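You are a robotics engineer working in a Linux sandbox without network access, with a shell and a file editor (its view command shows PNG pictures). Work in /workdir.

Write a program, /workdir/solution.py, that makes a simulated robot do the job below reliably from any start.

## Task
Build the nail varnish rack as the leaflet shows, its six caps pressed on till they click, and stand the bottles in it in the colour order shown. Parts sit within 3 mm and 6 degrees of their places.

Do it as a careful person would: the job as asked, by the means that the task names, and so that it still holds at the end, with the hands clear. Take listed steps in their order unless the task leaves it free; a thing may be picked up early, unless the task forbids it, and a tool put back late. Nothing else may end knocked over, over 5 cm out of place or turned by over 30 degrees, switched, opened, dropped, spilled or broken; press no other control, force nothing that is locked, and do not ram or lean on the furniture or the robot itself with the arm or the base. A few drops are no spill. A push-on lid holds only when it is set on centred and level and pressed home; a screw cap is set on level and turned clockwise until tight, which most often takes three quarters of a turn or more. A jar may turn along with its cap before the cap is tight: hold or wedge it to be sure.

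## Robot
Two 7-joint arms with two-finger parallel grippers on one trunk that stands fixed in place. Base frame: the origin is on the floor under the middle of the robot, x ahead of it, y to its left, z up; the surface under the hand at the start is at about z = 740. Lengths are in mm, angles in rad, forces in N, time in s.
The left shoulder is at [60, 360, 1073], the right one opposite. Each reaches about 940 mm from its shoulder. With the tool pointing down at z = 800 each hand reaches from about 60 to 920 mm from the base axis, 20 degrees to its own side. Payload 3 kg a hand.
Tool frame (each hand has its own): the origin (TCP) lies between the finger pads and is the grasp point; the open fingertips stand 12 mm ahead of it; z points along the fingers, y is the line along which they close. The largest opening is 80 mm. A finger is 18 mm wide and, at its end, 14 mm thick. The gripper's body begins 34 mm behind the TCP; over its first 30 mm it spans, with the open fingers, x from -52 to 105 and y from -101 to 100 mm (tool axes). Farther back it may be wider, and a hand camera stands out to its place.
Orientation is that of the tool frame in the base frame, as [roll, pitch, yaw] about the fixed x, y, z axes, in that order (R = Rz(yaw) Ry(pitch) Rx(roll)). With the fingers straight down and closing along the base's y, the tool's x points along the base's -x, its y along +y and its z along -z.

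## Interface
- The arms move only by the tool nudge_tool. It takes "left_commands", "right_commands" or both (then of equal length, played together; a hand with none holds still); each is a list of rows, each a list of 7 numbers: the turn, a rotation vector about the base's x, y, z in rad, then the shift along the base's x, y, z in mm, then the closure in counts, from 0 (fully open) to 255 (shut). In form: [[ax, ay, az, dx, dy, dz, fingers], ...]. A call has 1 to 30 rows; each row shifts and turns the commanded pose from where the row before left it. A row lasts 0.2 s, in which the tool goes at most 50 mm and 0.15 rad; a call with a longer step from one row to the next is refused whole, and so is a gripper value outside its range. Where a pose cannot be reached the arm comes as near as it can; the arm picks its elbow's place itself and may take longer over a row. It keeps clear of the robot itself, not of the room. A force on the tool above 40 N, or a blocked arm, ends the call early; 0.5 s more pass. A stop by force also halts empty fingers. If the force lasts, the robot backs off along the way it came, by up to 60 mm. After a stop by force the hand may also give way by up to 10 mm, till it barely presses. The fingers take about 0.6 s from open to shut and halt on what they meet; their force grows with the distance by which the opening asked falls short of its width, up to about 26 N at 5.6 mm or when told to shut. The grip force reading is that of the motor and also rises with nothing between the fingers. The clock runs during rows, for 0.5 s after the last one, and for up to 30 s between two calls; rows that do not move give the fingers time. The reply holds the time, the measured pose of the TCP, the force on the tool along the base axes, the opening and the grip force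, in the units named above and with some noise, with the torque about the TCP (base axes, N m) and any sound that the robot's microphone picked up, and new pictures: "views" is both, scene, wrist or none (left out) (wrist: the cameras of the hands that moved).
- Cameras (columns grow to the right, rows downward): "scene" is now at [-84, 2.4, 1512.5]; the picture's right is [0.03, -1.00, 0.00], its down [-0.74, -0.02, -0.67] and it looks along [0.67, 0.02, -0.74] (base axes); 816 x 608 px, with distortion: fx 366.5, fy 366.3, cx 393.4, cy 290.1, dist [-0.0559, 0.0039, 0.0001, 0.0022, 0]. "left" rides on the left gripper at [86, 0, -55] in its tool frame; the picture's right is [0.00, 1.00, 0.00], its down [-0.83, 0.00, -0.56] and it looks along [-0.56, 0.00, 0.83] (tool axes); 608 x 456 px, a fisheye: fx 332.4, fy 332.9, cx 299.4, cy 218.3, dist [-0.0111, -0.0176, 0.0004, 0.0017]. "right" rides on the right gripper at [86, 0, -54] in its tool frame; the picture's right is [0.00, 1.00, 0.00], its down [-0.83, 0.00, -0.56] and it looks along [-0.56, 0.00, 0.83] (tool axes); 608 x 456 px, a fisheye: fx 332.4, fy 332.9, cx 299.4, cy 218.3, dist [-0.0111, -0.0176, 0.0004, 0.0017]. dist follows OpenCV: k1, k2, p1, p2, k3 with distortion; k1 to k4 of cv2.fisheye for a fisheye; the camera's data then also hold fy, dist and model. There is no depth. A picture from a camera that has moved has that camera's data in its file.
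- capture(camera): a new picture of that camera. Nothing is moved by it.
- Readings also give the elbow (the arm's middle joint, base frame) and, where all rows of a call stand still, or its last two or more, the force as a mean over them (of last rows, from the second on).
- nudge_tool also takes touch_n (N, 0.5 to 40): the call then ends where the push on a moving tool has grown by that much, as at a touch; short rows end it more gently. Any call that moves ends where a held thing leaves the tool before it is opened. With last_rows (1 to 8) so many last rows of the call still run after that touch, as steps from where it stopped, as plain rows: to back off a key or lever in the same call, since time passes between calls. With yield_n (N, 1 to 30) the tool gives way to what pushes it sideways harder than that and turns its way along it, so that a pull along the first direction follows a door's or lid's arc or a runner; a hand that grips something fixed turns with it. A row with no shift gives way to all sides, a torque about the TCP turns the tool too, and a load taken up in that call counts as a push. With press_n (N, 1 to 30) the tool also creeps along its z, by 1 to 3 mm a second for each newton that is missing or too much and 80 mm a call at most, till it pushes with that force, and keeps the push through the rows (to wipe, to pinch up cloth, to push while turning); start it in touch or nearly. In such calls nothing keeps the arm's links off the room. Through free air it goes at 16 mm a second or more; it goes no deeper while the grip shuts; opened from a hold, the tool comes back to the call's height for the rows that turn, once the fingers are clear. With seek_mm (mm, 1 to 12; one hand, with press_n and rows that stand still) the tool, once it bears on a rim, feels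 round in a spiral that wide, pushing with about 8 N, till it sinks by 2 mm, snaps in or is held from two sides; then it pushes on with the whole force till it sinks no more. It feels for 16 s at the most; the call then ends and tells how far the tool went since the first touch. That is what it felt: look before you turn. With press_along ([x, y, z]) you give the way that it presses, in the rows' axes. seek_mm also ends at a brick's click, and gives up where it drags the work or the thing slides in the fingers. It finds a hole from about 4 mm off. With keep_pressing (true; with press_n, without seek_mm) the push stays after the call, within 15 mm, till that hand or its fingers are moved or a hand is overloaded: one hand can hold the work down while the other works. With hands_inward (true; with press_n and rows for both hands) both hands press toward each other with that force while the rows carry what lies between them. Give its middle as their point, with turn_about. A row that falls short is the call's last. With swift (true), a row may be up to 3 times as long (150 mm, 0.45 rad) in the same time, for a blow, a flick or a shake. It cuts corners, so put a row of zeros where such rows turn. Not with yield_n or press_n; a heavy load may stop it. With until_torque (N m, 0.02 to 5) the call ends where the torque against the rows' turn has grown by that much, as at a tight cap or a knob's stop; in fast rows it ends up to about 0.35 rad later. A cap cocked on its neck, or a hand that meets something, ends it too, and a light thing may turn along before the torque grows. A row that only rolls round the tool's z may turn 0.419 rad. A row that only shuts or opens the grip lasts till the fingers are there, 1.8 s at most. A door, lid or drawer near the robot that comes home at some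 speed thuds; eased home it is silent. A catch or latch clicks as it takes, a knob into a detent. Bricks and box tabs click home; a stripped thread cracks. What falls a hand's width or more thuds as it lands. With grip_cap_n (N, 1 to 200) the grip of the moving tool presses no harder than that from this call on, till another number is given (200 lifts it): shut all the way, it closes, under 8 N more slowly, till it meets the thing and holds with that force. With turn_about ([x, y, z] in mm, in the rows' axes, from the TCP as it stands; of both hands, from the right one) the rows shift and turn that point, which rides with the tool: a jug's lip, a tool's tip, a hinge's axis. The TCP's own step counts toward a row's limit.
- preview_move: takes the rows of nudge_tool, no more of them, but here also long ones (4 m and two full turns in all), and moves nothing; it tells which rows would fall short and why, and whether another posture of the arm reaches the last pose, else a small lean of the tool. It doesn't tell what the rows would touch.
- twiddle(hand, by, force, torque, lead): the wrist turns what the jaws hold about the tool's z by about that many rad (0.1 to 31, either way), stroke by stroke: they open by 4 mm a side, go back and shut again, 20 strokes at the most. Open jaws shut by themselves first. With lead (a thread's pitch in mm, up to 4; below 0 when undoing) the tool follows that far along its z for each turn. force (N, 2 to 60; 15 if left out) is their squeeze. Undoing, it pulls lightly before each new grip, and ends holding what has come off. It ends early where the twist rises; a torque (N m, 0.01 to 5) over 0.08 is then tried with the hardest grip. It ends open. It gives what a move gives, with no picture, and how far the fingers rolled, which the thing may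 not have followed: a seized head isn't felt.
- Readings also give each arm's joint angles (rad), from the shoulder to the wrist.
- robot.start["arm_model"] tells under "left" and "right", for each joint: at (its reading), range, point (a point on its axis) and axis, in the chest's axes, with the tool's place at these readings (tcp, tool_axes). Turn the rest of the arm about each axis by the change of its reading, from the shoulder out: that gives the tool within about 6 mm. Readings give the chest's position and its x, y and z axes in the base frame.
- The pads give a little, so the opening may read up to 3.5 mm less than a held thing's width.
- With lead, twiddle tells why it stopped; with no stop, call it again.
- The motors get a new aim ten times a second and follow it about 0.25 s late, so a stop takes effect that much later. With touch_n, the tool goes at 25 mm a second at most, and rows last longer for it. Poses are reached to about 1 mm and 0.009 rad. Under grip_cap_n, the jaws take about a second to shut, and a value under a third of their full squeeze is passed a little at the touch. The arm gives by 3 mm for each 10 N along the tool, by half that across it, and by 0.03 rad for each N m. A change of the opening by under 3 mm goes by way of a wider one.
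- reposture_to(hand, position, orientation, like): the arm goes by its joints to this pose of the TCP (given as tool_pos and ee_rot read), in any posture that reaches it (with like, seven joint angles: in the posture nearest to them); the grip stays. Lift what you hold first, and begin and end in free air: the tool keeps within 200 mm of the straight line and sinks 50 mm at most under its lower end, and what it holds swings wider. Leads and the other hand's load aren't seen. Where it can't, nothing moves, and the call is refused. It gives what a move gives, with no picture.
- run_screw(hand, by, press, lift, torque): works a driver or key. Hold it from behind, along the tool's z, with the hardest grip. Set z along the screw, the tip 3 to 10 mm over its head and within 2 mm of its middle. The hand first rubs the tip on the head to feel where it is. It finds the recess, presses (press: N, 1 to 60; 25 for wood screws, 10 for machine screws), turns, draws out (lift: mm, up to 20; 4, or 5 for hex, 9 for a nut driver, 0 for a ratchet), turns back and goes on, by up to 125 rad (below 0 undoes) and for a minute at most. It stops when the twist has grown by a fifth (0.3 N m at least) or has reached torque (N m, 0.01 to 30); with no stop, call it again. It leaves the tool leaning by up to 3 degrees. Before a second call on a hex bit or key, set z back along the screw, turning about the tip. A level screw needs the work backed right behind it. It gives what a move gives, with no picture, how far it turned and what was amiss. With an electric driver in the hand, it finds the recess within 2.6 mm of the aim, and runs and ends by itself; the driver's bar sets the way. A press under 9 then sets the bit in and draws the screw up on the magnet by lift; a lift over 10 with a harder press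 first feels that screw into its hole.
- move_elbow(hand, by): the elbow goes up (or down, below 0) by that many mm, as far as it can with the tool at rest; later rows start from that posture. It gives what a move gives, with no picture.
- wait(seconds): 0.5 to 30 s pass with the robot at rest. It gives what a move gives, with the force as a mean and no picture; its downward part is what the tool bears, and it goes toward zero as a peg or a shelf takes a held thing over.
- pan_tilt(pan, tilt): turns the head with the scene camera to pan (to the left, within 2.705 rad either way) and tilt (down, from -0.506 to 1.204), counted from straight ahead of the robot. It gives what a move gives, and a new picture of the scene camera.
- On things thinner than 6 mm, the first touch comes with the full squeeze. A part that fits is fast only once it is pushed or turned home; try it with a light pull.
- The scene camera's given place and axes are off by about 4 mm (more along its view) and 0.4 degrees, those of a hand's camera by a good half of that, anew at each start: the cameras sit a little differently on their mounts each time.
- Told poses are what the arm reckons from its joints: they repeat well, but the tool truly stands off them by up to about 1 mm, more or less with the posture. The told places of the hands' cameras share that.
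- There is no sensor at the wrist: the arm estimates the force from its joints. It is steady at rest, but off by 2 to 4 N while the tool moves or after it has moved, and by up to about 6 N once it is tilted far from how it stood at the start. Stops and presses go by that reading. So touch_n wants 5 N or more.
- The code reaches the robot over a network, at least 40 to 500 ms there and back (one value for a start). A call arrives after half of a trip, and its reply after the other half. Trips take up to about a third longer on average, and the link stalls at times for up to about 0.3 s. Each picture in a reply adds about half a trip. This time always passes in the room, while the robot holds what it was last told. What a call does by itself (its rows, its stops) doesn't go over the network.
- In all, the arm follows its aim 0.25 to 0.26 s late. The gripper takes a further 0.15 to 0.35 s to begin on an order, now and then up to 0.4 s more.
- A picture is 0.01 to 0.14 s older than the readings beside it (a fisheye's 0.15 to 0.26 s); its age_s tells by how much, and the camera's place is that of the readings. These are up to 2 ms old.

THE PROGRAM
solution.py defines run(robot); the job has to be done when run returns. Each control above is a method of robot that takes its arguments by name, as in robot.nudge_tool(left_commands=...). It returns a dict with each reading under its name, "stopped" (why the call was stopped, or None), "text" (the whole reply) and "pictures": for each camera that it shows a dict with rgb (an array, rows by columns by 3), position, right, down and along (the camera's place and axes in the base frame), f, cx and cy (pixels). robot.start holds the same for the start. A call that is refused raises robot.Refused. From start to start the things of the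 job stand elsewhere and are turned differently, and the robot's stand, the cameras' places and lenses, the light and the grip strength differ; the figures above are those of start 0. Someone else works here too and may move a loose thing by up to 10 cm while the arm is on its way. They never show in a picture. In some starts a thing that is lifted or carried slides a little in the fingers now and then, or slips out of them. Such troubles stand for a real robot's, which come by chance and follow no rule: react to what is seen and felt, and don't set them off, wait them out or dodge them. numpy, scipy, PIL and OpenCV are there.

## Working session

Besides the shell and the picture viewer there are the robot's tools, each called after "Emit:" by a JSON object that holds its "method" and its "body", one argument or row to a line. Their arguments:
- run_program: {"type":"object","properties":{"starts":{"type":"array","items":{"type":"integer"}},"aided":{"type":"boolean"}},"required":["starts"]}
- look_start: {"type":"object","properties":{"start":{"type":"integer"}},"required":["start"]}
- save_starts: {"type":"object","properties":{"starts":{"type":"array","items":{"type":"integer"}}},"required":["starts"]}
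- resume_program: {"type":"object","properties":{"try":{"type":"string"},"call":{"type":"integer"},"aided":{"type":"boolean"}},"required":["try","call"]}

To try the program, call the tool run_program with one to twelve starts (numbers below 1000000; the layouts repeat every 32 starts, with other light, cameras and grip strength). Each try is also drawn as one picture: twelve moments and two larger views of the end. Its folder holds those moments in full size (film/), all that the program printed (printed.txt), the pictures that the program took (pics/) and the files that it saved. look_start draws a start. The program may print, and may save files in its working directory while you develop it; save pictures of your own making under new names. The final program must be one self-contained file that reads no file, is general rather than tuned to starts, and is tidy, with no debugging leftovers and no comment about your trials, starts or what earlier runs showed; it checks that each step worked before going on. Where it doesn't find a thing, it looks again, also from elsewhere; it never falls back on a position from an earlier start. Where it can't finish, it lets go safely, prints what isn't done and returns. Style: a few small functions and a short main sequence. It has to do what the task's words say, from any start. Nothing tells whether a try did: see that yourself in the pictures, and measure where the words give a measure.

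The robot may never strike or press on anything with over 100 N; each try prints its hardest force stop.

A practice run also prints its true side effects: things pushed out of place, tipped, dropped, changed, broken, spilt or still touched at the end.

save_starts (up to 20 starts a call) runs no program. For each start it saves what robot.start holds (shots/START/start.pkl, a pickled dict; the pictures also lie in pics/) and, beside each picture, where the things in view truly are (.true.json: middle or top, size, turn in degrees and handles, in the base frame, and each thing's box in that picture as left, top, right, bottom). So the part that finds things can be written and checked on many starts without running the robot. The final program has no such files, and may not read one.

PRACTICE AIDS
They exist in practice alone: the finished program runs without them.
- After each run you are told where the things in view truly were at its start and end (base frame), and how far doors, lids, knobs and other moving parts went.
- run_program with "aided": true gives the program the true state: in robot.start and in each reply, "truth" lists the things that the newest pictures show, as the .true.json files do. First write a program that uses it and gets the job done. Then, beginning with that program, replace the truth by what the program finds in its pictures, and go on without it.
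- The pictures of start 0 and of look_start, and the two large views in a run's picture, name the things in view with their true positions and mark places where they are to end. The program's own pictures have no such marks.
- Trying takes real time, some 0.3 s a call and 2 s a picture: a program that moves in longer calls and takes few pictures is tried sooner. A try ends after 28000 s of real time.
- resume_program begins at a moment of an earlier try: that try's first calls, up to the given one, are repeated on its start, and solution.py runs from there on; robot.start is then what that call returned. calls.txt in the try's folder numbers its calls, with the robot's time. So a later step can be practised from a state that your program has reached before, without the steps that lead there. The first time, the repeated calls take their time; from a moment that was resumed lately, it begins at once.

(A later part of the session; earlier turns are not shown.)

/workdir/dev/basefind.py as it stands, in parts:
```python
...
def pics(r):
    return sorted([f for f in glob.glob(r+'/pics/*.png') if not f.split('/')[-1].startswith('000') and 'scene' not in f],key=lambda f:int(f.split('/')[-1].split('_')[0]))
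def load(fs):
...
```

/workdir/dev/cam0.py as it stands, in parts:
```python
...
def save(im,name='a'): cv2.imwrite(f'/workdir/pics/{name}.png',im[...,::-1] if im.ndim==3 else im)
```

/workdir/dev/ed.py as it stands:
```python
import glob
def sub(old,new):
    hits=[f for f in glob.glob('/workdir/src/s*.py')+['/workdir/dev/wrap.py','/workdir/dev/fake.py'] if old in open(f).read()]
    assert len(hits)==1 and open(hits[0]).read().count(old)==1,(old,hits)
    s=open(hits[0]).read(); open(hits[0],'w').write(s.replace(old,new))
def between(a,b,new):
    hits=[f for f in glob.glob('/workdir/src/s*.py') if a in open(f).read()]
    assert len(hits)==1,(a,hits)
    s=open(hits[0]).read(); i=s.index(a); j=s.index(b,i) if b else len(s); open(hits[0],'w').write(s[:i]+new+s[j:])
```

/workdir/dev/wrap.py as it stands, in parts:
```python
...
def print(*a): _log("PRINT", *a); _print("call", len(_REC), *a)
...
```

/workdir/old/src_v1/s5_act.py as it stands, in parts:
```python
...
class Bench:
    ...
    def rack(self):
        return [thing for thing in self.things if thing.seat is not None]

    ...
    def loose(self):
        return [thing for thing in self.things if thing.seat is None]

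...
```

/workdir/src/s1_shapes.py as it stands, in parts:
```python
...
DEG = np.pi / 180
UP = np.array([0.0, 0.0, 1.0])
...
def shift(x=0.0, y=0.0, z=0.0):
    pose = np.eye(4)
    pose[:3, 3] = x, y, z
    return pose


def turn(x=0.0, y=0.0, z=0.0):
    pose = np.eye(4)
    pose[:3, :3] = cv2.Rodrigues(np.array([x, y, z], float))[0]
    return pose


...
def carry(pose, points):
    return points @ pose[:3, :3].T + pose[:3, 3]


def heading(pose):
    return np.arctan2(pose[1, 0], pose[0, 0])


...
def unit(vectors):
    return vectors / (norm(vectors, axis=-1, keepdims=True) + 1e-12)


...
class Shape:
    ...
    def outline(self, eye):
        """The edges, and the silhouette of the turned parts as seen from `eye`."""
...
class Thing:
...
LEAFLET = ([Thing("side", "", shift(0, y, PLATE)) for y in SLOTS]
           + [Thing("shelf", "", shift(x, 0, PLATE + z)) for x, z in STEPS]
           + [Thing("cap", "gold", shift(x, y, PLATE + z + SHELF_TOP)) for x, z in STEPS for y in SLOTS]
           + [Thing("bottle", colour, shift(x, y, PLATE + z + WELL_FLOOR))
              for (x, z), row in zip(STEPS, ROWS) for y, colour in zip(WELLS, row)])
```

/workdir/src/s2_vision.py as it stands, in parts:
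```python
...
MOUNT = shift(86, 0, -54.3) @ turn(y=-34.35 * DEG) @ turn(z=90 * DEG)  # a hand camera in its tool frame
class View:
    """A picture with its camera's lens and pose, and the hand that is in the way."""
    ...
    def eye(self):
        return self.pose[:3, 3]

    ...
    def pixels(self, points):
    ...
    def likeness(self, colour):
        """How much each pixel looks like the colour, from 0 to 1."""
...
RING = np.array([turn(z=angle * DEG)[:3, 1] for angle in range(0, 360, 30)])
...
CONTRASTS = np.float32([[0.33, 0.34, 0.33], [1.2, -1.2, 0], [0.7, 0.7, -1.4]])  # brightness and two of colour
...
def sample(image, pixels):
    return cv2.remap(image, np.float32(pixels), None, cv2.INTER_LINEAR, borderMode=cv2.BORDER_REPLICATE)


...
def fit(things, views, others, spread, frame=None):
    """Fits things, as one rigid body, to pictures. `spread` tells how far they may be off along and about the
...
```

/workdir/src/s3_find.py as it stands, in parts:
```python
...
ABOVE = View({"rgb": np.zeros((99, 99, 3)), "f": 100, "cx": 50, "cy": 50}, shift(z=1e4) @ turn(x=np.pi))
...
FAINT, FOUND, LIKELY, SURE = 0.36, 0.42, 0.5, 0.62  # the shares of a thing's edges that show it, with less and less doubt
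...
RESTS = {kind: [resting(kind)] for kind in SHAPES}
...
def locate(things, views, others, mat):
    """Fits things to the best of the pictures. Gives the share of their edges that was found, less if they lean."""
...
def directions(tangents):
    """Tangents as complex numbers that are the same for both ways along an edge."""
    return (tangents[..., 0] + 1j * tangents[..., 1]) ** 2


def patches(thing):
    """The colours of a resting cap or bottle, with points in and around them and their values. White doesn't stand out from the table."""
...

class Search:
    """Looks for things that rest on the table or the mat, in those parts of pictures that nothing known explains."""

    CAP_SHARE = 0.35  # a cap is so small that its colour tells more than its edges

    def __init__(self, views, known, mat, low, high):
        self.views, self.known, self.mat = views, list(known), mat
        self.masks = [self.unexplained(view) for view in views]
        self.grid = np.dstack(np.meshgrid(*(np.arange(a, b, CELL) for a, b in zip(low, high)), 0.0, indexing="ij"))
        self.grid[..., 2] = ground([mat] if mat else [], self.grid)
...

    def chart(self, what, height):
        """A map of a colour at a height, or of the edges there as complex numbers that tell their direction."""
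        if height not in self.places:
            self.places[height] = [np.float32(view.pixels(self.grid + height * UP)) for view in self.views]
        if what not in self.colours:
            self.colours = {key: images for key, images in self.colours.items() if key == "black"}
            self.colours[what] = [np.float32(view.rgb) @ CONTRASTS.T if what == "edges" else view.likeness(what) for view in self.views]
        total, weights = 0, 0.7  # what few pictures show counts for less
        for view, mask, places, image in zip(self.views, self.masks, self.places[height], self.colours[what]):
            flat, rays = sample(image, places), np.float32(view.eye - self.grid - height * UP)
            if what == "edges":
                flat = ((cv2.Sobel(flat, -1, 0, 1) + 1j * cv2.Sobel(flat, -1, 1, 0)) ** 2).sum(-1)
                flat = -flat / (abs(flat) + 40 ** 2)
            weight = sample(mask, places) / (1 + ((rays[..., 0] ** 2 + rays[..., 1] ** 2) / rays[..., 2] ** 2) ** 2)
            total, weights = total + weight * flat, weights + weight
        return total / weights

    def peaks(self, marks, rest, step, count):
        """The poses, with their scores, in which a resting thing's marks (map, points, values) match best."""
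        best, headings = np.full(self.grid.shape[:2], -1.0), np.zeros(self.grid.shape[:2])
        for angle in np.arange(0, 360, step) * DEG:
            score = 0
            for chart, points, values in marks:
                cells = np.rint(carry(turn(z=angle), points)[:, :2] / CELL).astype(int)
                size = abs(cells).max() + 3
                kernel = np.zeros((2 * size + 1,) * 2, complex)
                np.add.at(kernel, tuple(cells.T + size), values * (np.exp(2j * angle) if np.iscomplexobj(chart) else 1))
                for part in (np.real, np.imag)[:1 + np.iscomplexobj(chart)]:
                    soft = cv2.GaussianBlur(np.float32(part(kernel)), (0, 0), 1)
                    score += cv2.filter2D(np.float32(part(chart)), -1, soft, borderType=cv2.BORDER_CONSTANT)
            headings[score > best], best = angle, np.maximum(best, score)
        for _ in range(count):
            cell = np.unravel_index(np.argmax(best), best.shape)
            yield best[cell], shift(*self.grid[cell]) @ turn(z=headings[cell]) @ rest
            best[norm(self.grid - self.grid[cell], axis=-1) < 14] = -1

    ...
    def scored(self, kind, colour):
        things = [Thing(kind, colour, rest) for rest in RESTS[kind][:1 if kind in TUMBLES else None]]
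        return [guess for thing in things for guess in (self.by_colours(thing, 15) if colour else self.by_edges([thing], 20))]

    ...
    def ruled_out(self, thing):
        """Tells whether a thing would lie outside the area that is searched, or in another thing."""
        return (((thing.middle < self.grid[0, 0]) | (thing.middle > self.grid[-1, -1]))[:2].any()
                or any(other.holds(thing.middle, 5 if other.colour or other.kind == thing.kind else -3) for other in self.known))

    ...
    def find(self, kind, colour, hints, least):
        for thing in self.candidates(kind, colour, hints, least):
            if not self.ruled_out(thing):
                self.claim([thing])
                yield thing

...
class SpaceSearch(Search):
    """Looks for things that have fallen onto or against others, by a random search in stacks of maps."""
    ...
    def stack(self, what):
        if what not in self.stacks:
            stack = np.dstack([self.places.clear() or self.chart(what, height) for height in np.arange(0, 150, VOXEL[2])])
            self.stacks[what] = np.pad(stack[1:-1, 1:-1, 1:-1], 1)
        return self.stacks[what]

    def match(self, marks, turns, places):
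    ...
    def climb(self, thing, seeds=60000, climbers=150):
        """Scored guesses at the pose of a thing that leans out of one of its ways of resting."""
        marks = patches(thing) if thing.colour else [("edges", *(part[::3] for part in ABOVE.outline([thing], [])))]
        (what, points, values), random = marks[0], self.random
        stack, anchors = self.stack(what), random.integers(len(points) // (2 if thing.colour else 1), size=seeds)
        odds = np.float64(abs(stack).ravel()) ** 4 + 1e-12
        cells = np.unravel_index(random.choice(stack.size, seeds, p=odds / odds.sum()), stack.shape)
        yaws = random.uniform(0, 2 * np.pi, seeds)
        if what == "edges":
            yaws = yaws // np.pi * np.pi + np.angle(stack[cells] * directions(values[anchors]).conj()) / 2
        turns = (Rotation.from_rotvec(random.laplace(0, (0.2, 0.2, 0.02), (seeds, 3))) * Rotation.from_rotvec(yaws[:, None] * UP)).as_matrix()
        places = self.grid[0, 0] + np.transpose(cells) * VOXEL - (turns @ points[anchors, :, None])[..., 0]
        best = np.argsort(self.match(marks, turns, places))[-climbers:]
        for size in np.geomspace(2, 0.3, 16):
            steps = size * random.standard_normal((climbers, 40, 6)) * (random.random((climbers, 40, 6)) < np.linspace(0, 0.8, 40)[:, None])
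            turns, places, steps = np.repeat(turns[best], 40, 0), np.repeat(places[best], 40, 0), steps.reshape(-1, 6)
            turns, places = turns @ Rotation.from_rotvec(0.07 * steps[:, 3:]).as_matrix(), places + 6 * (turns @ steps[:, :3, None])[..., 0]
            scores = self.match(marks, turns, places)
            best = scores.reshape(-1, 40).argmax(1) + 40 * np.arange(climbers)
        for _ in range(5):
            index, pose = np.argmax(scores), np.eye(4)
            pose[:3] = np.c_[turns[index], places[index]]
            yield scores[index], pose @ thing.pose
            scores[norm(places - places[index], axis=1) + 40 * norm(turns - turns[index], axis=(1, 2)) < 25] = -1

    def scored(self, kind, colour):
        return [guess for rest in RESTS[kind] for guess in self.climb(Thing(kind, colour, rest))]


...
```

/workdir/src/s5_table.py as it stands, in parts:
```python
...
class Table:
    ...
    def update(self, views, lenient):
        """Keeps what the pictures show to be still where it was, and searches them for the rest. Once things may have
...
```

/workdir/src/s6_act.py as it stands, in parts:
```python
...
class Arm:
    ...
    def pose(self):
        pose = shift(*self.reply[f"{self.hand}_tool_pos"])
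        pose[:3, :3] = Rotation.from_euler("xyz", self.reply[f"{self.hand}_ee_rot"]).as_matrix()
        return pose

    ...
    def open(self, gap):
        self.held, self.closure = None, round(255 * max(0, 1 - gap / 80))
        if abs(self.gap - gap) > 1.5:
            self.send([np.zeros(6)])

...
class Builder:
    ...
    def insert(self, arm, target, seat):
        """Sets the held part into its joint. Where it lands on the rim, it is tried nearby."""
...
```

View /tmp/a.png

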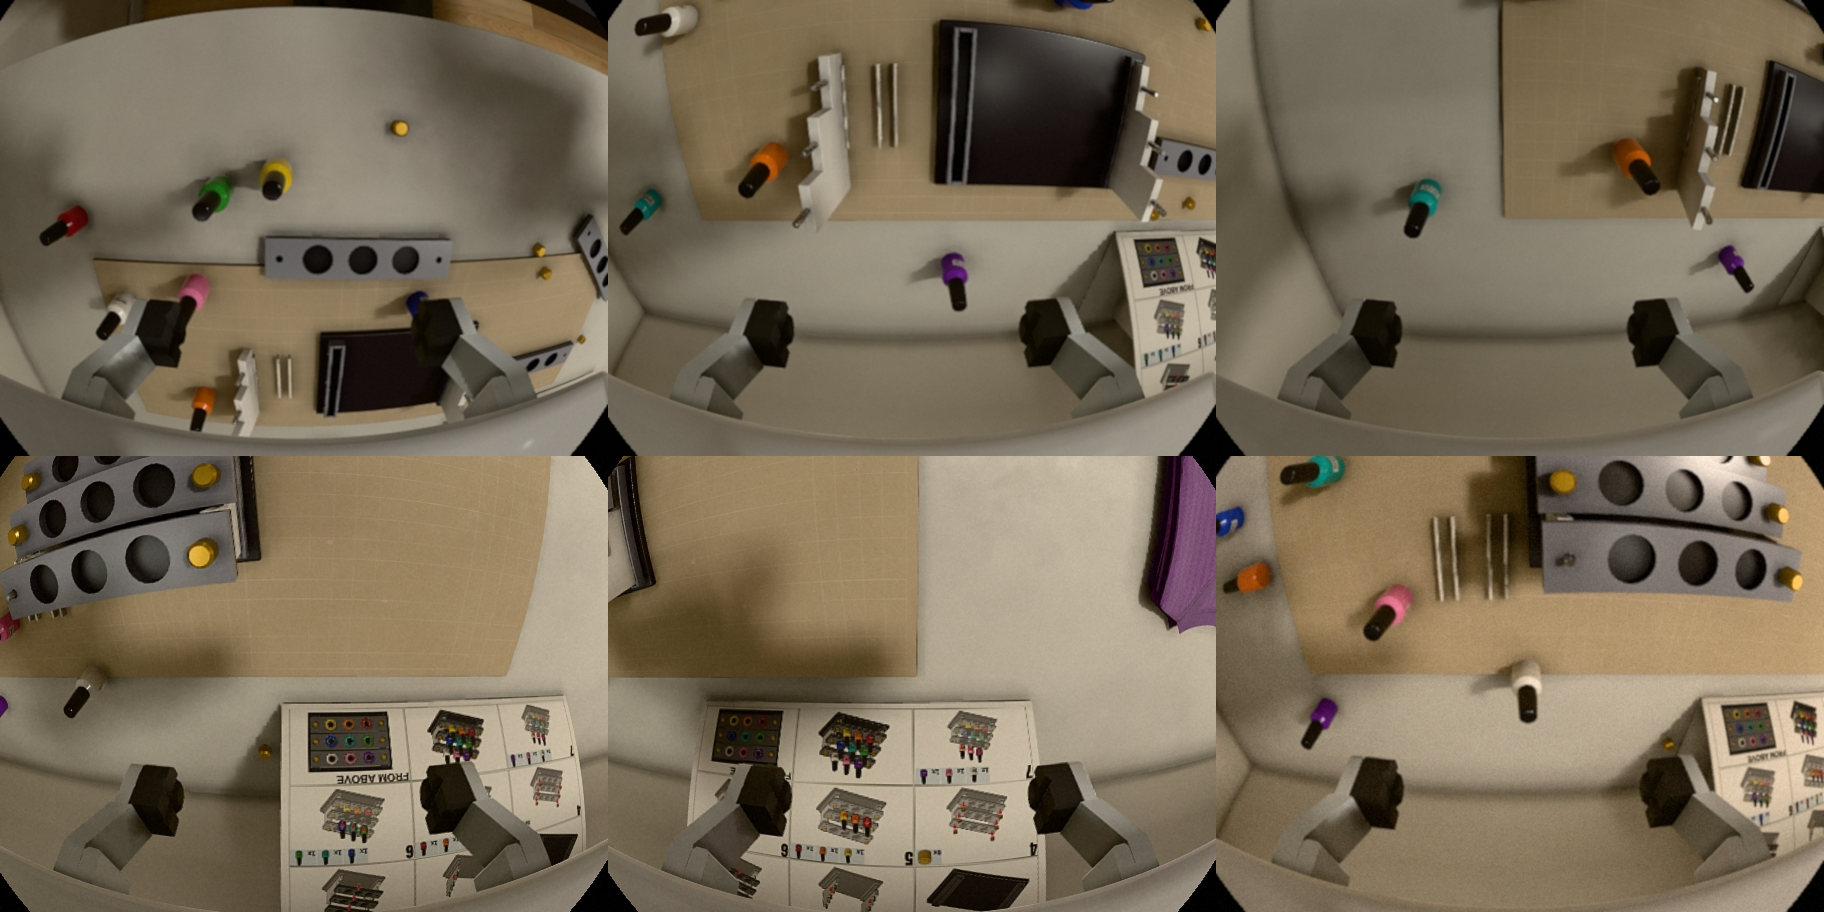

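```bash
cd /workdir && cat > dev/r290.py <<'E'
import sys,pickle,os; sys.path.insert(0,'dev')
from basefind import *
np.set_printoptions(precision=1,suppress=True)
fs=pics('runs/028_start290')
T=Table(); T.update(load(fs[:8]),False)
for t in T.loose:
    if t.kind=='side': print('first',t.pose[:3,3],heading(t.pose)/DEG, locate([t],t.views,T.known,T.mat))
s=[t for t in T.loose if t.kind=='side' and t.pose[1,3]>-250][0]
T.loose.remove(s); s.seat=LEAFLET[0].pose; s.pose=T.base.pose@s.seat; T.rack.append(s)
T.loose=[t for t in T.loose if t.kind!='side']
for t in T.known: t.views=[]
pickle.dump(T,open('/tmp/T290.pkl','wb'))
for k in (14,37,-20):
    views=load(fs[k:k+8])
    for n,vs in ((8,views),(20,load(fs[k:][:20]))):
        t=Thing('side',pose=shift(706,-284,746)); sh=locate([t],vs,T.known,T.mat)
        body = carry(t.pose, t.shape.high * (0.7 * RING + 0.12 * UP))[None]
        print(k,n,'truth',sh,t.pose[:3,3],[(v.eye.round(),round(float(sample(v.likeness('white'), v.pixels(body)).mean()),2),round(fit([t],[v],T.known,(2,2,1,1,1,1))[1],2)) for v in t.views])
E
cat > dev/r295.py <<'E'
import sys,pickle,os; sys.path.insert(0,'dev')
from basefind import *
np.set_printoptions(precision=1,suppress=True)
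fs=pics('runs/028_start295'); calls=[int(l.split()[0]) for l in open('runs/028_start295/calls.txt') if 'capture' in l][1:]
T=Table()
for c in (7,68,144,477,504):
    k=calls.index(c); T.update(load(fs[k:k+8]),False) if c==7 else None
    if c>7:
        views=load(fs[k:k+8]); area = T.mat.pose[:2, 3] + np.array([(-400, -660), (370, 660)])
        caps=list(itertools.islice(Search(views,[T.mat,T.leaflet],T.mat,*area).find('cap','gold',[],FOUND),6))
    else: caps=[t for t in T.loose if t.kind=='cap']
    print(c,[(t.middle,round(t.pose[2,2],1)) for t in caps],flush=True)
for t in T.known: t.views=[]
pickle.dump(T,open('/tmp/T295.pkl','wb')); print(T.leaflet.pose[:3,3])
E
export OMP_NUM_THREADS=1 OPENBLAS_NUM_THREADS=1; (python3 dev/r290.py >/tmp/o290 2>&1 & python3 dev/r295.py >/tmp/o295 2>&1; wait); cat /tmp/o290 /tmp/o295 | sed 's/array//g;s/np.float64//g'
```

```text
first [ 686.6 -274.9  745.6] -0.02308849782712224 0.6508143243752074
first [ 686.6 -229.1  745.6] -0.25766675585849014 0.5798217471558536
14 8 truth 0.5180983632494073 [ 705.2 -274.2  747.3] [(([ 609., -209., 1047.]), 0.91, (0.65)), (([ 611., -460., 1048.]), 0.27, (0.72)), (([ 611.,   50., 1041.]), 0.75, (0.42)), (([ 350., -210., 1067.]), 1.0, (0.55))]
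14 20 truth 0.5504987547653805 [ 705.  -274.7  747.3] [(([ 609., -209., 1047.]), 0.93, (0.65)), (([ 782., -437., 1046.]), 0.22, (0.73)), (([ 611., -460., 1048.]), 0.26, (0.71)), (([ 484., -101., 1061.]), 0.46, (0.62))]
37 8 truth 0.3886457921420062 [ 706.1 -274.9  746.6] [(([ 610., -209., 1047.]), 1.0, (0.67)), (([ 610., -460., 1047.]), 0.31, (0.77)), (([ 610.,   51., 1041.]), 0.73, (0.57)), (([ 350., -209., 1068.]), 1.0, (0.57))]
37 20 truth 0.40294253912522826 [ 705.6 -274.8  747.3] [(([ 610., -209., 1047.]), 1.0, (0.67)), (([ 782., -437., 1047.]), 0.23, (0.69)), (([ 610., -460., 1047.]), 0.36, (0.76)), (([ 484., -101., 1061.]), 0.56, (0.61))]
-20 8 truth 0.43571028732554473 [ 705.9 -274.8  746.8] [(([ 611., -210., 1048.]), 1.0, (0.67)), (([ 610., -460., 1047.]), 0.31, (0.76)), (([ 610.,   50., 1041.]), 0.75, (0.59)), (([ 350., -210., 1067.]), 1.0, (0.61))]
-20 20 truth 0.4577300900375085 [ 705.8 -275.3  746.6] [(([ 611., -210., 1048.]), 1.0, (0.67)), (([ 783., -436., 1047.]), 0.24, (0.73)), (([ 610., -460., 1047.]), 0.26, (0.76)), (([ 483., -100., 1061.]), 0.6, (0.64))]
7 [(([677.3, 188.2, 752.9]), (1.0)), (([762.7, 182.4, 752.6]), (1.0)), (([817.7, 133.7, 752.5]), (1.0)), (([765.3, 515.9, 746.7]), (1.0)), (([895.2,  74.9, 746.5]), (1.0)), (([604.9, 500.7, 746.2]), (1.0))]
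68 [(([409.6,  -3.3, 747. ]), (1.0)), (([762.1, 182.5, 752.9]), (1.0)), (([817.4, 134.5, 752.9]), (1.0)), (([765.6, 516.4, 746.3]), (1.0)), (([909.1, 136.6, 746.8]), (1.0)), (([605. , 501. , 746.1]), (1.0))]
144 [(([409.4,  -4. , 746.8]), (1.0)), (([762. , 182.2, 753.1]), (1.0)), (([817.1, 134.2, 753.6]), (1.0)), (([765.3, 516. , 746.6]), (1.0)), (([937.2, 151. , 746.4]), (1.0)), (([604.7, 500.6, 746.3]), (1.0))]
477 [(([937.2, 151.7, 746.5]), (1.0)), (([607.9, 119.7, 755.9]), (0.6)), (([ 438.1, -217.5,  746.8]), (1.0))]
504 [(([937. , 151.6, 746.1]), (1.0)), (([607.2, 119. , 756.2]), (0.7)), (([ 438.8, -217. ,  746.7]), (1.0)), (([ 442.8, -203.8,  750.5]), (-0.5))]
[854.2 386.6 744.9]
```

```bash
cd /workdir && cat > dev/r290b.py <<'E'
import sys,pickle,os,time; sys.path.insert(0,'dev')
from basefind import *
np.set_printoptions(precision=1,suppress=True)
fs=pics('runs/028_start290'); T=pickle.load(open('/tmp/T290.pkl','rb'))
k=int(sys.argv[1]); views=load(fs[k:][:8])
area = T.mat.pose[:2, 3] + np.array([(-400, -660), (370, 660)])
rv=lambda p: Rotation.from_matrix(p[:3,:3]).as_rotvec()/DEG
for M in (Search,SpaceSearch):
    t0=time.time(); s=M(views,T.known,T.mat,*area)
    for i,(sc,p) in enumerate(sorted(s.scored('side',''),key=lambda g:-g[0])):
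        t=Thing('side',pose=p)
        if norm(t.middle-(706,-284,798))<40 or i<3:
            a=(t.middle,rv(p),s.ruled_out(t)); sh=locate([t],views,T.known,T.mat); print(M.__name__,i,round(sc,2),*a,'->',round(sh,2),t.middle,rv(t.pose))
    print(time.time()-t0)
for r in T.rails:
    t=Thing('side',pose=r); print('rail',round(locate([t],views,T.known,T.mat),2),t.middle,rv(t.pose))
t=Thing('side',pose=shift(706,-275,747)@turn(x=10*DEG)); print('truth',round(locate([t],views,T.known,T.mat),2),t.middle,rv(t.pose))
E
export OMP_NUM_THREADS=1 OPENBLAS_NUM_THREADS=1; (python3 dev/r290b.py 37 >/tmp/o1 2>&1 & python3 dev/r290b.py -20 >/tmp/o2 2>&1; wait); cat /tmp/o1 /tmp/o2; sed -n 112,142p runs/028_start295/calls.txt | awk '{printf "%s:%s:%s ", $1,$2,substr($4,1,3)}'
python3 - <<'E'
import sys; sys.path.insert(0,'dev')
from basefind import *
fs=pics('runs/028_start295'); calls=[int(l.split()[0]) for l in open('runs/028_start295/calls.txt') if 'capture' in l][1:]
sel=[fs[calls.index(c)] for c in (120,124,128)]
for f in sel:
    p=json.load(open(f[:-4]+'.json')); p['rgb']=np.zeros((4,4,3)); t=View(p).pose@inv(MOUNT); print('\n',f,t[:3,3].round(1),'x',t[:3,0].round(2),'y',t[:3,1].round(2),'z',t[:3,2].round(2))
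Image.fromarray(np.hstack([np.array(Image.open(f).convert('RGB')) for f in sel])).save('/tmp/a.png')
E
```

```text
Search 0 0.33 [ 458.5 -149.9  792. ] [  0.   0. 100.] False -> 0.16 [ 460.8 -149.6  792. ] [ -0.  -0. 100.]
Search 1 0.32 [ 458.5 -164.9  792. ] [  0.   0. 100.] False -> 0.18 [ 459.6 -166.3  792.1] [ -0.  -0. 106.]
Search 2 0.31 [ 461.5 -119.9  792. ] [  -0.   -0. -100.] False -> 0.19 [ 463.9 -121.2  792.1] [  -0.     0.  -107.4]
Search 8 0.25 [ 692.5 -263.9  798. ] [  0.   0. 175.] False -> 0.19 [ 696.5 -264.8  797.8] [ -0.    0.1 172.1]
Search 10 0.24 [ 677.5 -263.9  798. ] [  0.   0. 175.] False -> 0.19 [ 677.9 -267.1  798. ] [ -0.    0.  177.2]
Search 14 0.23 [ 707.5 -263.9  798. ] [  0.   0. 175.] False -> 0.24 [ 707.5 -272.6  798.1] [  0.1   0.1 177.6]
11.82050108909607
SpaceSearch 0 0.54 [ 461.6 -141.1  795.6] [-18.9 -14.7  87.7] False -> 0.13 [ 460.9 -138.1  793.5] [-18.9 -14.6  87.2]
SpaceSearch 1 0.52 [ 457.2 -166.7  802.8] [ 18.8 -17.3 -89.9] False -> 0.14 [ 460.5 -162.3  791.7] [ 18.7 -17.1 -89.5]
SpaceSearch 2 0.52 [ 463.4 -116.8  791.6] [ 17.4 -17.4 -90.8] False -> 0.14 [ 461.8 -116.4  791.7] [ 17.4 -17.3 -90.2]
17.665687561035156
rail 0.18 [ 686.4 -272.2  797.6] [ 0.  -0.  -1.2]
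rail 0.13 [ 691.4 -228.6  796.7] [-0. -0. -1.]
truth 0.41 [ 705.2 -285.4  797.2] [10.1 -0.2 -0.8]
Search 0 0.32 [ 458.5 -152.9  792. ] [  0.   0. 100.] False -> 0.19 [ 459.9 -152.7  792. ] [-0.   0.  99.2]
Search 1 0.32 [ 461.5 -119.9  792. ] [  -0.   -0. -100.] False -> 0.18 [ 464.3 -120.   792. ] [  -0.     0.  -107.6]
Search 2 0.31 [ 458.5 -167.9  792. ] [  -0.   -0. -100.] False -> 0.18 [ 456.9 -172.   792.1] [   0.    -0.  -104.4]
Search 8 0.25 [ 695.5 -263.9  798. ] [  0.   0. 175.] False -> 0.18 [ 694.7 -268.6  799. ] [  0.    0.1 177.8]
Search 11 0.24 [ 680.5 -263.9  798. ] [  0.   0. 175.] False -> 0.19 [ 676.1 -266.5  798.1] [ -0.    0.1 175.7]
11.35996675491333
SpaceSearch 0 0.54 [ 461.  -145.3  796.1] [-18.8 -14.8  88.6] False -> 0.12 [ 461.4 -140.   793.6] [-18.9 -14.5  87.4]
SpaceSearch 1 0.52 [ 460.2 -169.3  796.7] [ 17.  -17.9 -90.6] False -> 0.18 [ 461.4 -168.6  790.8] [ 17.  -17.7 -90.1]
SpaceSearch 2 0.52 [ 463.5 -119.6  792.1] [ 18.5 -17.4 -89.5] False -> 0.13 [ 461.8 -121.7  792.1] [ 18.4 -17.3 -89.6]
18.235416412353516
rail 0.17 [ 687.7 -277.9  797.4] [ 0.1 -0.   2.3]
rail 0.14 [ 683.6 -228.7  797. ] [-0.  -0.1 -0.7]
truth 0.46 [ 705.8 -285.8  797. ] [10.2 -0.1 -0.6]
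112:263.6:cap 113:270.6:nud 114:273.1:rep 115:274.8:rep 116:276.6:rep 117:278.7:rep 118:279.7:nud 119:281.6:nud 120:281.9:cap 121:289.9:nud 122:291.1:rep 123:292.4:nud 124:292.8:cap 125:301.4:nud 126:302.4:rep 127:303.4:nud 128:303.9:cap 129:308.4:nud 130:309.4:nud 131:310.5:nud 132:317.4:nud 133:319.7:nud 134:320.9:nud 135:322.4:nud 136:324.4:nud 137:326.0:nud 138:328.3:rep 139:330.9:rep 140:332.3:rep 141:333.9:rep 142:335.4:rep 
 runs/028_start295/pics/146_left.png [901.3 134.2 864.8] x [0.71 0.26 0.65] y [ 0.34 -0.94  0.  ] z [ 0.61  0.22 -0.76]

 runs/028_start295/pics/151_left.png [898.7 135.2 865.7] x [0.76 0.13 0.64] y [ 0.25 -0.96 -0.1 ] z [ 0.61  0.23 -0.76]

 runs/028_start295/pics/155_left.png [898.  135.5 865.3] x [0.75 0.14 0.65] y [ 0.25 -0.96 -0.09] z [ 0.61  0.23 -0.76]
```

View /tmp/a.png

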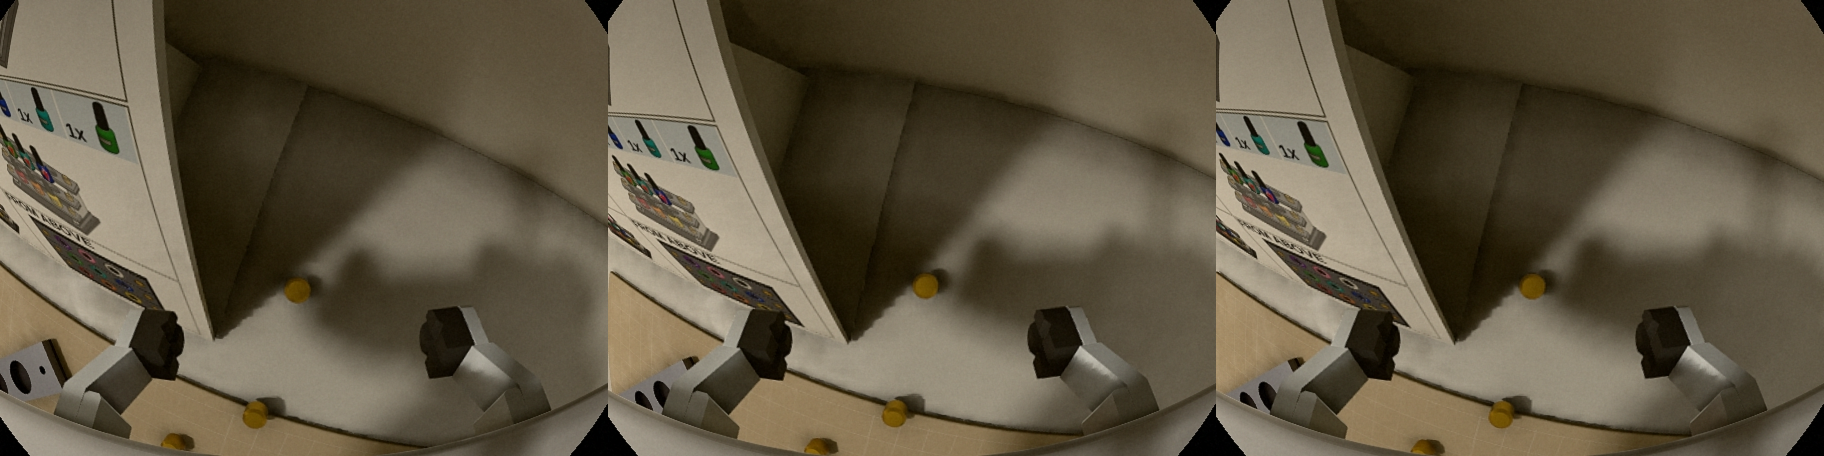

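```bash
cd /workdir && cat > dev/r290c.py <<'E'
import sys,pickle,os,time; sys.path.insert(0,'dev')
from basefind import *
np.set_printoptions(precision=1,suppress=True)
fs=pics('runs/028_start290'); T=pickle.load(open('/tmp/T290.pkl','rb'))
k=int(sys.argv[1]); views=load(fs[k:][:int(sys.argv[2])])
area = T.mat.pose[:2, 3] + np.array([(-400, -660), (370, 660)])
rv=lambda p: Rotation.from_matrix(p[:3,:3]).as_rotvec()/DEG
t=Thing('side',pose=shift(706,-275,747)@turn(x=10*DEG)); print('truth',round(locate([t],views,T.known,T.mat),2),t.middle,rv(t.pose))
t0=time.time(); s=SpaceSearch(views,T.known,T.mat,*area)
marks=[("edges", *(part[::3] for part in ABOVE.outline([Thing('side',pose=np.eye(4))], [])))]
print('true score',s.match(marks,t.pose[None,:3,:3],t.pose[None,:3,3]), len(marks[0][1]))
for i,(sc,p) in enumerate(sorted(s.scored('side',''),key=lambda g:-g[0])):
    t=Thing('side',pose=p); print(i,round(sc,2),t.middle,rv(p),end='')
    if norm(t.middle-(706,-284,798))<50: print(' ->',round(locate([t],views,T.known,T.mat),2),t.middle,rv(t.pose),end='')
    print()
print(time.time()-t0)
st=abs(s.stack('edges'))
Image.fromarray(np.uint8(np.vstack([np.hstack([st[::-1,::-1,z] for z in zs]) for zs in ((2,7),(13,19))])*255)).save(f'/tmp/st{sys.argv[2]}.png')
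E
export OMP_NUM_THREADS=1 OPENBLAS_NUM_THREADS=1; (python3 dev/r290c.py 37 8 >/tmp/o1 2>&1 & python3 dev/r290c.py -20 20 >/tmp/o2 2>&1; wait); cat /tmp/o1 /tmp/o2
```

```text
truth 0.41 [ 705.2 -285.4  797.2] [10.1 -0.2 -0.8]
true score [0.3] 72
0 0.54 [ 461.6 -141.1  795.6] [-18.9 -14.7  87.7]
1 0.52 [ 457.2 -166.7  802.8] [ 18.8 -17.3 -89.9]
2 0.52 [ 463.4 -116.8  791.6] [ 17.4 -17.4 -90.8]
3 0.51 [ 451.7 -151.6  816.5] [-16.9 -12.4  88.9]
4 0.51 [ 460.2 -142.4  797.4] [ 18.  -18.2 -90. ]
5 0.21 [ 532.8 -100.3  751.6] [62.7 65.  74.8]
6 0.21 [ 713.3 -191.   747.1] [-92.6  -1.    1.5]
7 0.21 [ 523.3 -105.8  766.3] [59.2 55.4 68.6]
8 0.21 [ 529.1 -178.6  757. ] [-64.9  68.  -74.7]
9 0.19 [ 659.4 -190.8  750.4] [  0.4 123.8 128.3]
10 0.19 [ 707.6 -219.9  743.8] [-94.   -3.5  -0.8]
11 0.19 [ 521.4 -184.3  768.7] [-57.8  67.2 -66.5]
12 0.19 [ 660.3 -273.4  747.3] [  -2.8  127.7 -125. ]
13 0.19 [325.3 120.5 809.2] [70.9 68.9 70.6]
14 0.18 [ 700.9 -243.4  747.5] [92.9 -0.5  1.6]
16.93784999847412
truth 0.46 [ 705.9 -286.2  797.5] [12.1  0.1  0.2]
true score [0.4] 72
0 0.49 [ 460.5 -171.8  795. ] [ 16.3 -18.6 -89.9]
1 0.49 [ 461.3 -148.1  796.5] [ 17.  -16.4 -90.8]
2 0.49 [ 462.1 -141.6  794.8] [-15.8 -16.8  88.8]
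3 0.48 [ 480.3 -132.6  795.5] [  0.5   0.6 -90. ]
4 0.48 [ 477.7 -148.9  795.6] [-2.7 -2.2 89.6]
5 0.29 [ 711.8 -328.2  742.7] [90.8  1.1  1.2]
6 0.27 [ 704.3 -136.2  745.7] [-89.8   1.7   0.7]
7 0.25 [ 707.8 -220.4  748.7] [ -0.6 121.5 129.6]
8 0.24 [ 668.3 -136.7  747.2] [ -0.9 123.9 130.2]
9 0.24 [ 526.8 -107.8  757.9] [64.7 60.4 66.6]
10 0.23 [ 714.3 -325.9  756. ] [78.2 -0.9  2.1]
11 0.23 [ 704.2 -241.1  742.8] [  -0.3  127.7 -126.5]
12 0.23 [ 478.2 -106.3  747.7] [-74.4 -79.3  61.1]
13 0.23 [ 712.3 -190.4  743.2] [-91.8  -2.9   1.9]
14 0.22 [ 705.7 -220.6  748.2] [-85.    0.5  -0.7]
26.681973457336426
```

View /tmp/st20.png

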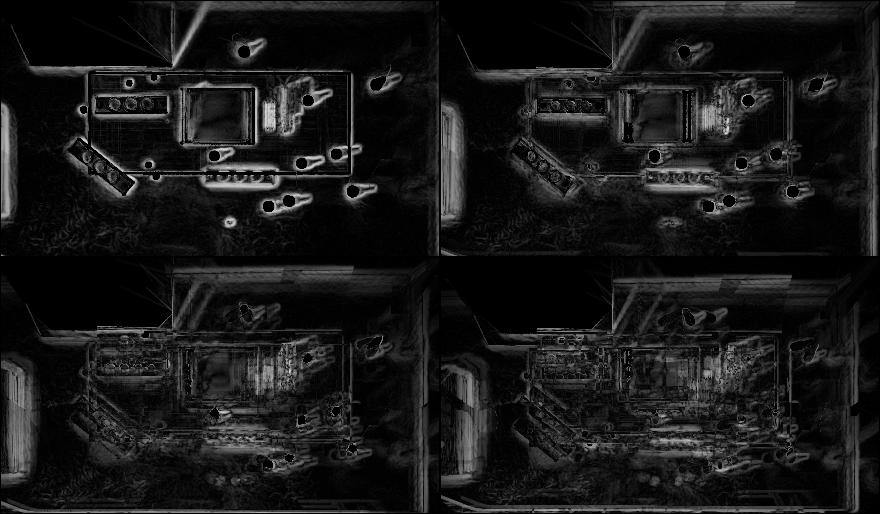

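```bash
cd /workdir && python3 - <<'E'
import sys; sys.path.insert(0,'dev')
from ed import *
between('''    def chart(self, what, height):''','''    def peaks(self''','''    def chart(self, what, height):
        """A map of a colour at a height, of the upright edges there, or of the level edges as complex numbers that
        tell their direction."""
        if height not in self.places:
            self.places[height] = [np.float32(view.pixels(self.grid + height * UP)) for view in self.views]
        edges = what in ("edges", "uprights")
        if what not in self.colours:
            self.colours = {key: images for key, images in self.colours.items() if key == "black"}
            self.colours[what] = [np.float32(view.rgb) @ CONTRASTS.T if edges else view.likeness(what) for view in self.views]
        total, weights = 0, 0.7  # what few pictures show counts for less
        for view, mask, places, image in zip(self.views, self.masks, self.places[height], self.colours[what]):
            flat, rays = sample(image, places), np.float32(view.eye - self.grid - height * UP)
            if edges:
                flat = ((cv2.Sobel(flat, -1, 0, 1) + 1j * cv2.Sobel(flat, -1, 1, 0)) ** 2).sum(-1)
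                flat = -flat / (abs(flat) + 40 ** 2)
            if what == "uprights":
                flat = (flat * directions(unit(rays[..., :2])).conj()).real
            weight = sample(mask, places) / (1 + ((rays[..., 0] ** 2 + rays[..., 1] ** 2) / rays[..., 2] ** 2) ** 2)
            total, weights = total + weight * flat, weights + weight
        return total / weights

''')
sub('''        marks = patches(thing) if thing.colour else [("edges", *(part[::3] for part in ABOVE.outline([thing], [])))]
''','''        marks = patches(thing) if thing.colour else lines(thing)
''')
sub('''class Search:
''','''def lines(thing):
    """The edges of a part as seen from above. Those of a standing side tell little, so its upright ones count more."""
    marks = [("edges", *(part[::3] for part in ABOVE.outline([thing], [])))]
    if thing.kind == "side" and thing.upright:
        edges = thing.shape.outline(np.array([0, 1e4, 0]))
        points = carry(thing.pose, edges[abs(edges[:, 5]) > 0.9, :3][::3])
        marks.insert(0, ("uprights", points, np.full(len(points), 2 / len(points))))
    return marks


class Search:
''')
E
sed -i 's/^marks=.*/marks=lines(Thing("side",pose=np.eye(4)))/; s/st=abs(s.stack(.edges.))/st=s.stack("uprights").clip(0,1)/; s/precision=1/precision=2/' dev/r290c.py
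export OMP_NUM_THREADS=1 OPENBLAS_NUM_THREADS=1; (python3 dev/r290c.py 37 8 >/tmp/o1 2>&1 & python3 dev/r290c.py -20 20 >/tmp/o2 2>&1; wait); head -8 /tmp/o1; tail -1 /tmp/o1; head -8 /tmp/o2; tail -1 /tmp/o2
```

```text
truth 0.41 [ 705.22 -285.44  797.21] [10.08 -0.18 -0.85]
true score [0.85] 50
0 0.88 [606.65 -77.31 796.57] [-0.74  1.69 89.27]
1 0.87 [606.81 -42.73 802.71] [ -1.6    0.69 -89.93]
2 0.87 [ 729.44 -254.82  816.53] [ 18.35  -1.91 154.22] -> 0.17 [ 729.74 -252.55  813.06] [ 18.79  -1.3  158.19]
3 0.86 [ 706.83 -287.32  799.43] [19.15  5.93  8.15] -> 0.38 [ 706.05 -285.94  797.59] [12.29  0.17 -0.35]
4 0.84 [ 707.1  -248.95  812.25] [  3.75   6.27 164.9 ] -> 0.19 [ 716.54 -248.34  801.11] [  3.93   6.03 160.15]
5 0.21 [ 532.79 -100.25  751.62] [62.66 65.   74.79]
30.087880849838257
truth 0.46 [ 705.94 -286.16  797.46] [12.11  0.09  0.24]
true score [1.15] 50
0 1.25 [ 480.4  -158.52  803.65] [ 1.47 -1.49 87.1 ]
1 1.22 [ 707.   -287.42  797.85] [19.74 -1.82  3.59] -> 0.46 [ 705.95 -286.16  797.45] [12.12  0.09  0.25]
2 1.16 [ 481.27 -107.39  802.09] [ -7.79  -7.37 -90.54]
3 1.1 [ 479.03 -133.73  797.79] [  0.4   -4.14 -90.06]
4 1.09 [ 480.51 -142.49  829.44] [-2.75  3.33 88.86]
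5 0.29 [ 711.79 -328.15  742.74] [90.8   1.09  1.25]
47.408217430114746
```

View /tmp/st20.png

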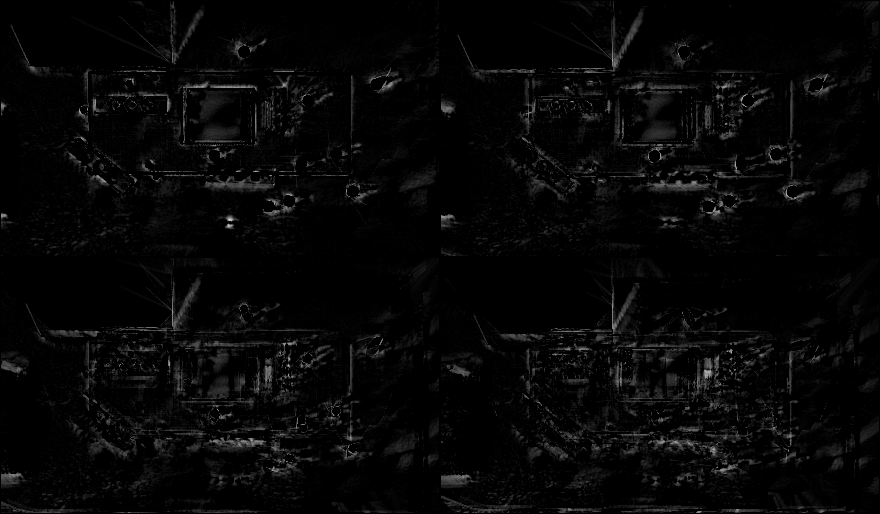

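```bash
cd /workdir && python3 - <<'E'
import sys; sys.path.insert(0,'dev')
from ed import *
sub('''        for _ in range(5):
            index, pose = np.argmax(scores), np.eye(4)''','''        for _ in range(12 if what == "uprights" else 5):
            index, pose = np.argmax(scores), np.eye(4)''')
E
cat > dev/r290d.py <<'E'
import sys,pickle,os,time; sys.path.insert(0,'dev')
from basefind import *
np.set_printoptions(precision=1,suppress=True)
fs=pics('runs/028_start290'); T=pickle.load(open('/tmp/T290.pkl','rb'))
area = T.mat.pose[:2, 3] + np.array([(-400, -660), (370, 660)])
for k in map(int,sys.argv[1:]):
    views=load(fs[k:][:20]); s=SpaceSearch(views,T.known,T.mat,*area); out=[]
    for i,(sc,p) in enumerate(s.climb(Thing('side','',RESTS['side'][0]))):
        t=Thing('side',pose=p); sh=locate([t],views,T.known,T.mat); out.append(f"{sh:.2f}{'*' if norm(t.middle-(706,-284,798))<5 else ''}")
    print(k,*out,flush=True)
E
export OMP_NUM_THREADS=1 OPENBLAS_NUM_THREADS=1; nohup python3 dev/r290d.py 14 37 57 77 97 117 >/tmp/o1 2>&1 &
sed -n 62,76p runs/028_start290/calls.txt | awk '{printf "%s:%s:%s ", $1,$2,substr($4,1,3)}'; grep -n "_DROPS\|_STOP" dev/wrap.py | head; sed -n 1,70p dev/wrap.py
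```

```text
62:138.5:nud 63:138.5:cap 64:140.8:nud 65:141.5:nud 66:146.1:nud 67:147.3:nud 68:148.4:nud 69:150.5:nud 70:151.8:nud 71:153.6:nud 72:154.4:nud 73:156.4:rep 74:158.1:rep 75:160.4:rep 76:160.5:cap 53:_DROPS = None; _FROM = 0.1; _STOP = None
54:if _STOP: _fit_part = Builder.fit_part; Builder.fit_part = lambda b, p: _fit_part(b, p) if p.kind != _STOP else 1 / 0
55:if _DROPS:
61:            _plan.update({k: (rnd.integers(1, n + 1), rnd.uniform(_FROM, 1)) for k, n in _DROPS.items()})


# ================= dev harness
import pickle as _pk, sys as _sys, time as _time, traceback as _tb
np.set_printoptions(precision=1, suppress=True, linewidth=200)
_LOG = []; _REC = []; _run = run; _BENCH = []; _STATES = {}
def _vec(T): return np.r_[T[:3, 3], Rotation.from_matrix(T[:3, :3]).as_rotvec() / DEG]
def _f(a): return "[" + " ".join("%.1f" % x for x in a) + "]"
def _log(*a): _LOG.append("%d " % len(_REC) + " ".join(map(str, a)))
_print = print
def print(*a): _log("PRINT", *a); _print("call", len(_REC), *a)
_refit = refit
def _truth():
    for _, _, r in _REC[::-1][:1]:
        t = r.get("truth")
        if t: return t["things"] if isinstance(t, dict) else t
    return []
def _err(t):
    c = [q for q in _truth() if t.kind in q["name"] and (t.kind != "bottle" or t.colour in q["name"])]
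    if not c: return ""
    q = min(c, key=lambda q: norm(q["centre"] - t.middle))
    if t.kind == "cap" and norm(q["centre"] - t.middle) > 25: return ""
    return "ERR %s T%.0f%s" % (_f(t.middle - q["centre"]), q["tilt"], "" if t.colour else " yaw %+.1f" % ((heading(t.pose) / DEG - q["yaw"]) % 180 - 90))
def _tilt(t): return np.arccos(np.clip(t.pose[2, 2], -1, 1)) / DEG
def refit(things, views, others, spread, frame=None, guesses=()):
    t = things[0]; before = t.pose; m0 = t.middle; share = t.share = _refit(things, views, others, spread, frame, guesses)
    who = _sys._getframe(1).f_code.co_name
    if who == "refit_resting": who = _sys._getframe(2).f_code.co_name
    if who not in ("locate", "find_leaflet"):
        R = frame[:3, :3] if frame is not None else np.eye(3)
        _log("  fit", who, t, len(things), "share %.2f" % share, _f((t.middle - m0) @ R), _f(rotation_between(before, t.pose) @ R / DEG), "at", _f(t.pose[:3, 3]), "T%.0f" % _tilt(t), _err(t))
    return share
def _trace(cls, name, before=None, after=None):
    old = getattr(cls, name)
    def new(self, *a, **k):
        if before: _log(name, before(self, *a, **k))
        r = old(self, *a, **k)
        if after: _log("  " + name, after(self, r, *a, **k))
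        return r
    setattr(cls, name, new)
def _tool(T): return "%s tilt %.0f yaw %.0f" % (_f(T[:3, 3]), np.arcsin(-T[2, 0]) / DEG, heading(T @ DOWN) / DEG)
def _things(ts): return "; ".join("%s %s%s %.2f" % (t.colour or t.kind, ",".join("%.0f" % x for x in t.middle), " T%.0f" % _tilt(t) if _tilt(t) > 1.5 else "", getattr(t, "share", 0)) for t in ts)
def _snap(t):
    if t.leaflet: _STATES[len(_REC)] = ([(x.kind, x.colour, x.pose, x.seat) for x in t.known], t.room, list(t.shunned))
    return ""
_trace(Builder, "transfer", lambda s, t, tr, seat=None: _snap(s.table) + "%s %s %s cost %.1f w%d %s -> %s" % (t, tr.hand, "SEAT" if seat is not None and tr.final else "relay" if seat is not None else "aside", tr.cost, tr.width, _tool(t.pose @ tr.grasp), "SNATCH" if tr.target is None else _tool(tr.target @ tr.grasp)))
_trace(Builder, "turn_over", lambda s, t, tr: _snap(s.table) + "%s final %s cost %.1f %s -> %s" % (tr.hand, tr.final, tr.cost, _tool(t.pose @ tr.grasp), _tool(tr.target @ tr.grasp)))
_trace(Builder, "hover", lambda s, p, g: _f(p), lambda s, arm, *a: arm.hand + " " + _tool(arm.pose))
_trace(Builder, "push", lambda s, arm, path: "%s %s -> %s" % (arm.hand, _tool(path[0]), _tool(path[-1])))
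_trace(Arm, "lower", None, lambda arm, r, target, *a: "short %.1f off %s F %s gap %.1f" % (r, _f((arm.held.pose - target)[:2, 3]), _f(arm.reply[arm.hand + "_contact_force"]), arm.gap))
_trace(Builder, "build", lambda s, **k: _BENCH.append(s) or "")
_trace(Table, "update", lambda s, v, **k: _snap(s) + "%d views" % len(v), lambda s, r, *a, **k: "rack %d missing %s: " % (len(s.rack), list(s.missing().elements())) + _things([s.base] + s.loose))
_DROPS = None; _FROM = 0.1; _STOP = None
if _STOP: _fit_part = Builder.fit_part; Builder.fit_part = lambda b, p: _fit_part(b, p) if p.kind != _STOP else 1 / 0
if _DROPS:
    _swing = Arm.swing; _seen = collections.Counter(); _plan = {}
    def _dropping(arm, goal):
        t = arm.held
        if not _plan:
            rnd = np.random.default_rng(int(abs(sum(arm.robot.start["left_tool_pos"])) * 10))
            _plan.update({k: (rnd.integers(1, n + 1), rnd.uniform(_FROM, 1)) for k, n in _DROPS.items()})
        if t and apart(arm.pose, goal)[0] > 40:
            _seen[t.kind] += 1
            if t.kind in _plan and _seen[t.kind] == _plan[t.kind][0]:
                way = sweep(arm.hand, arm.pose, goal, 10); _swing(arm, way[int(_plan[t.kind][1] * len(way))]); _log("DROP", t, _tool(arm.pose))
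                arm.open(arm.gap + 10); raise Trouble("TEST drop " + str(t))
        _swing(arm, goal)
    Arm.swing = _dropping
class _Robot:
    def __init__(self, robot): self.r = robot; self.start = robot.start; self.Refused = robot.Refused
```

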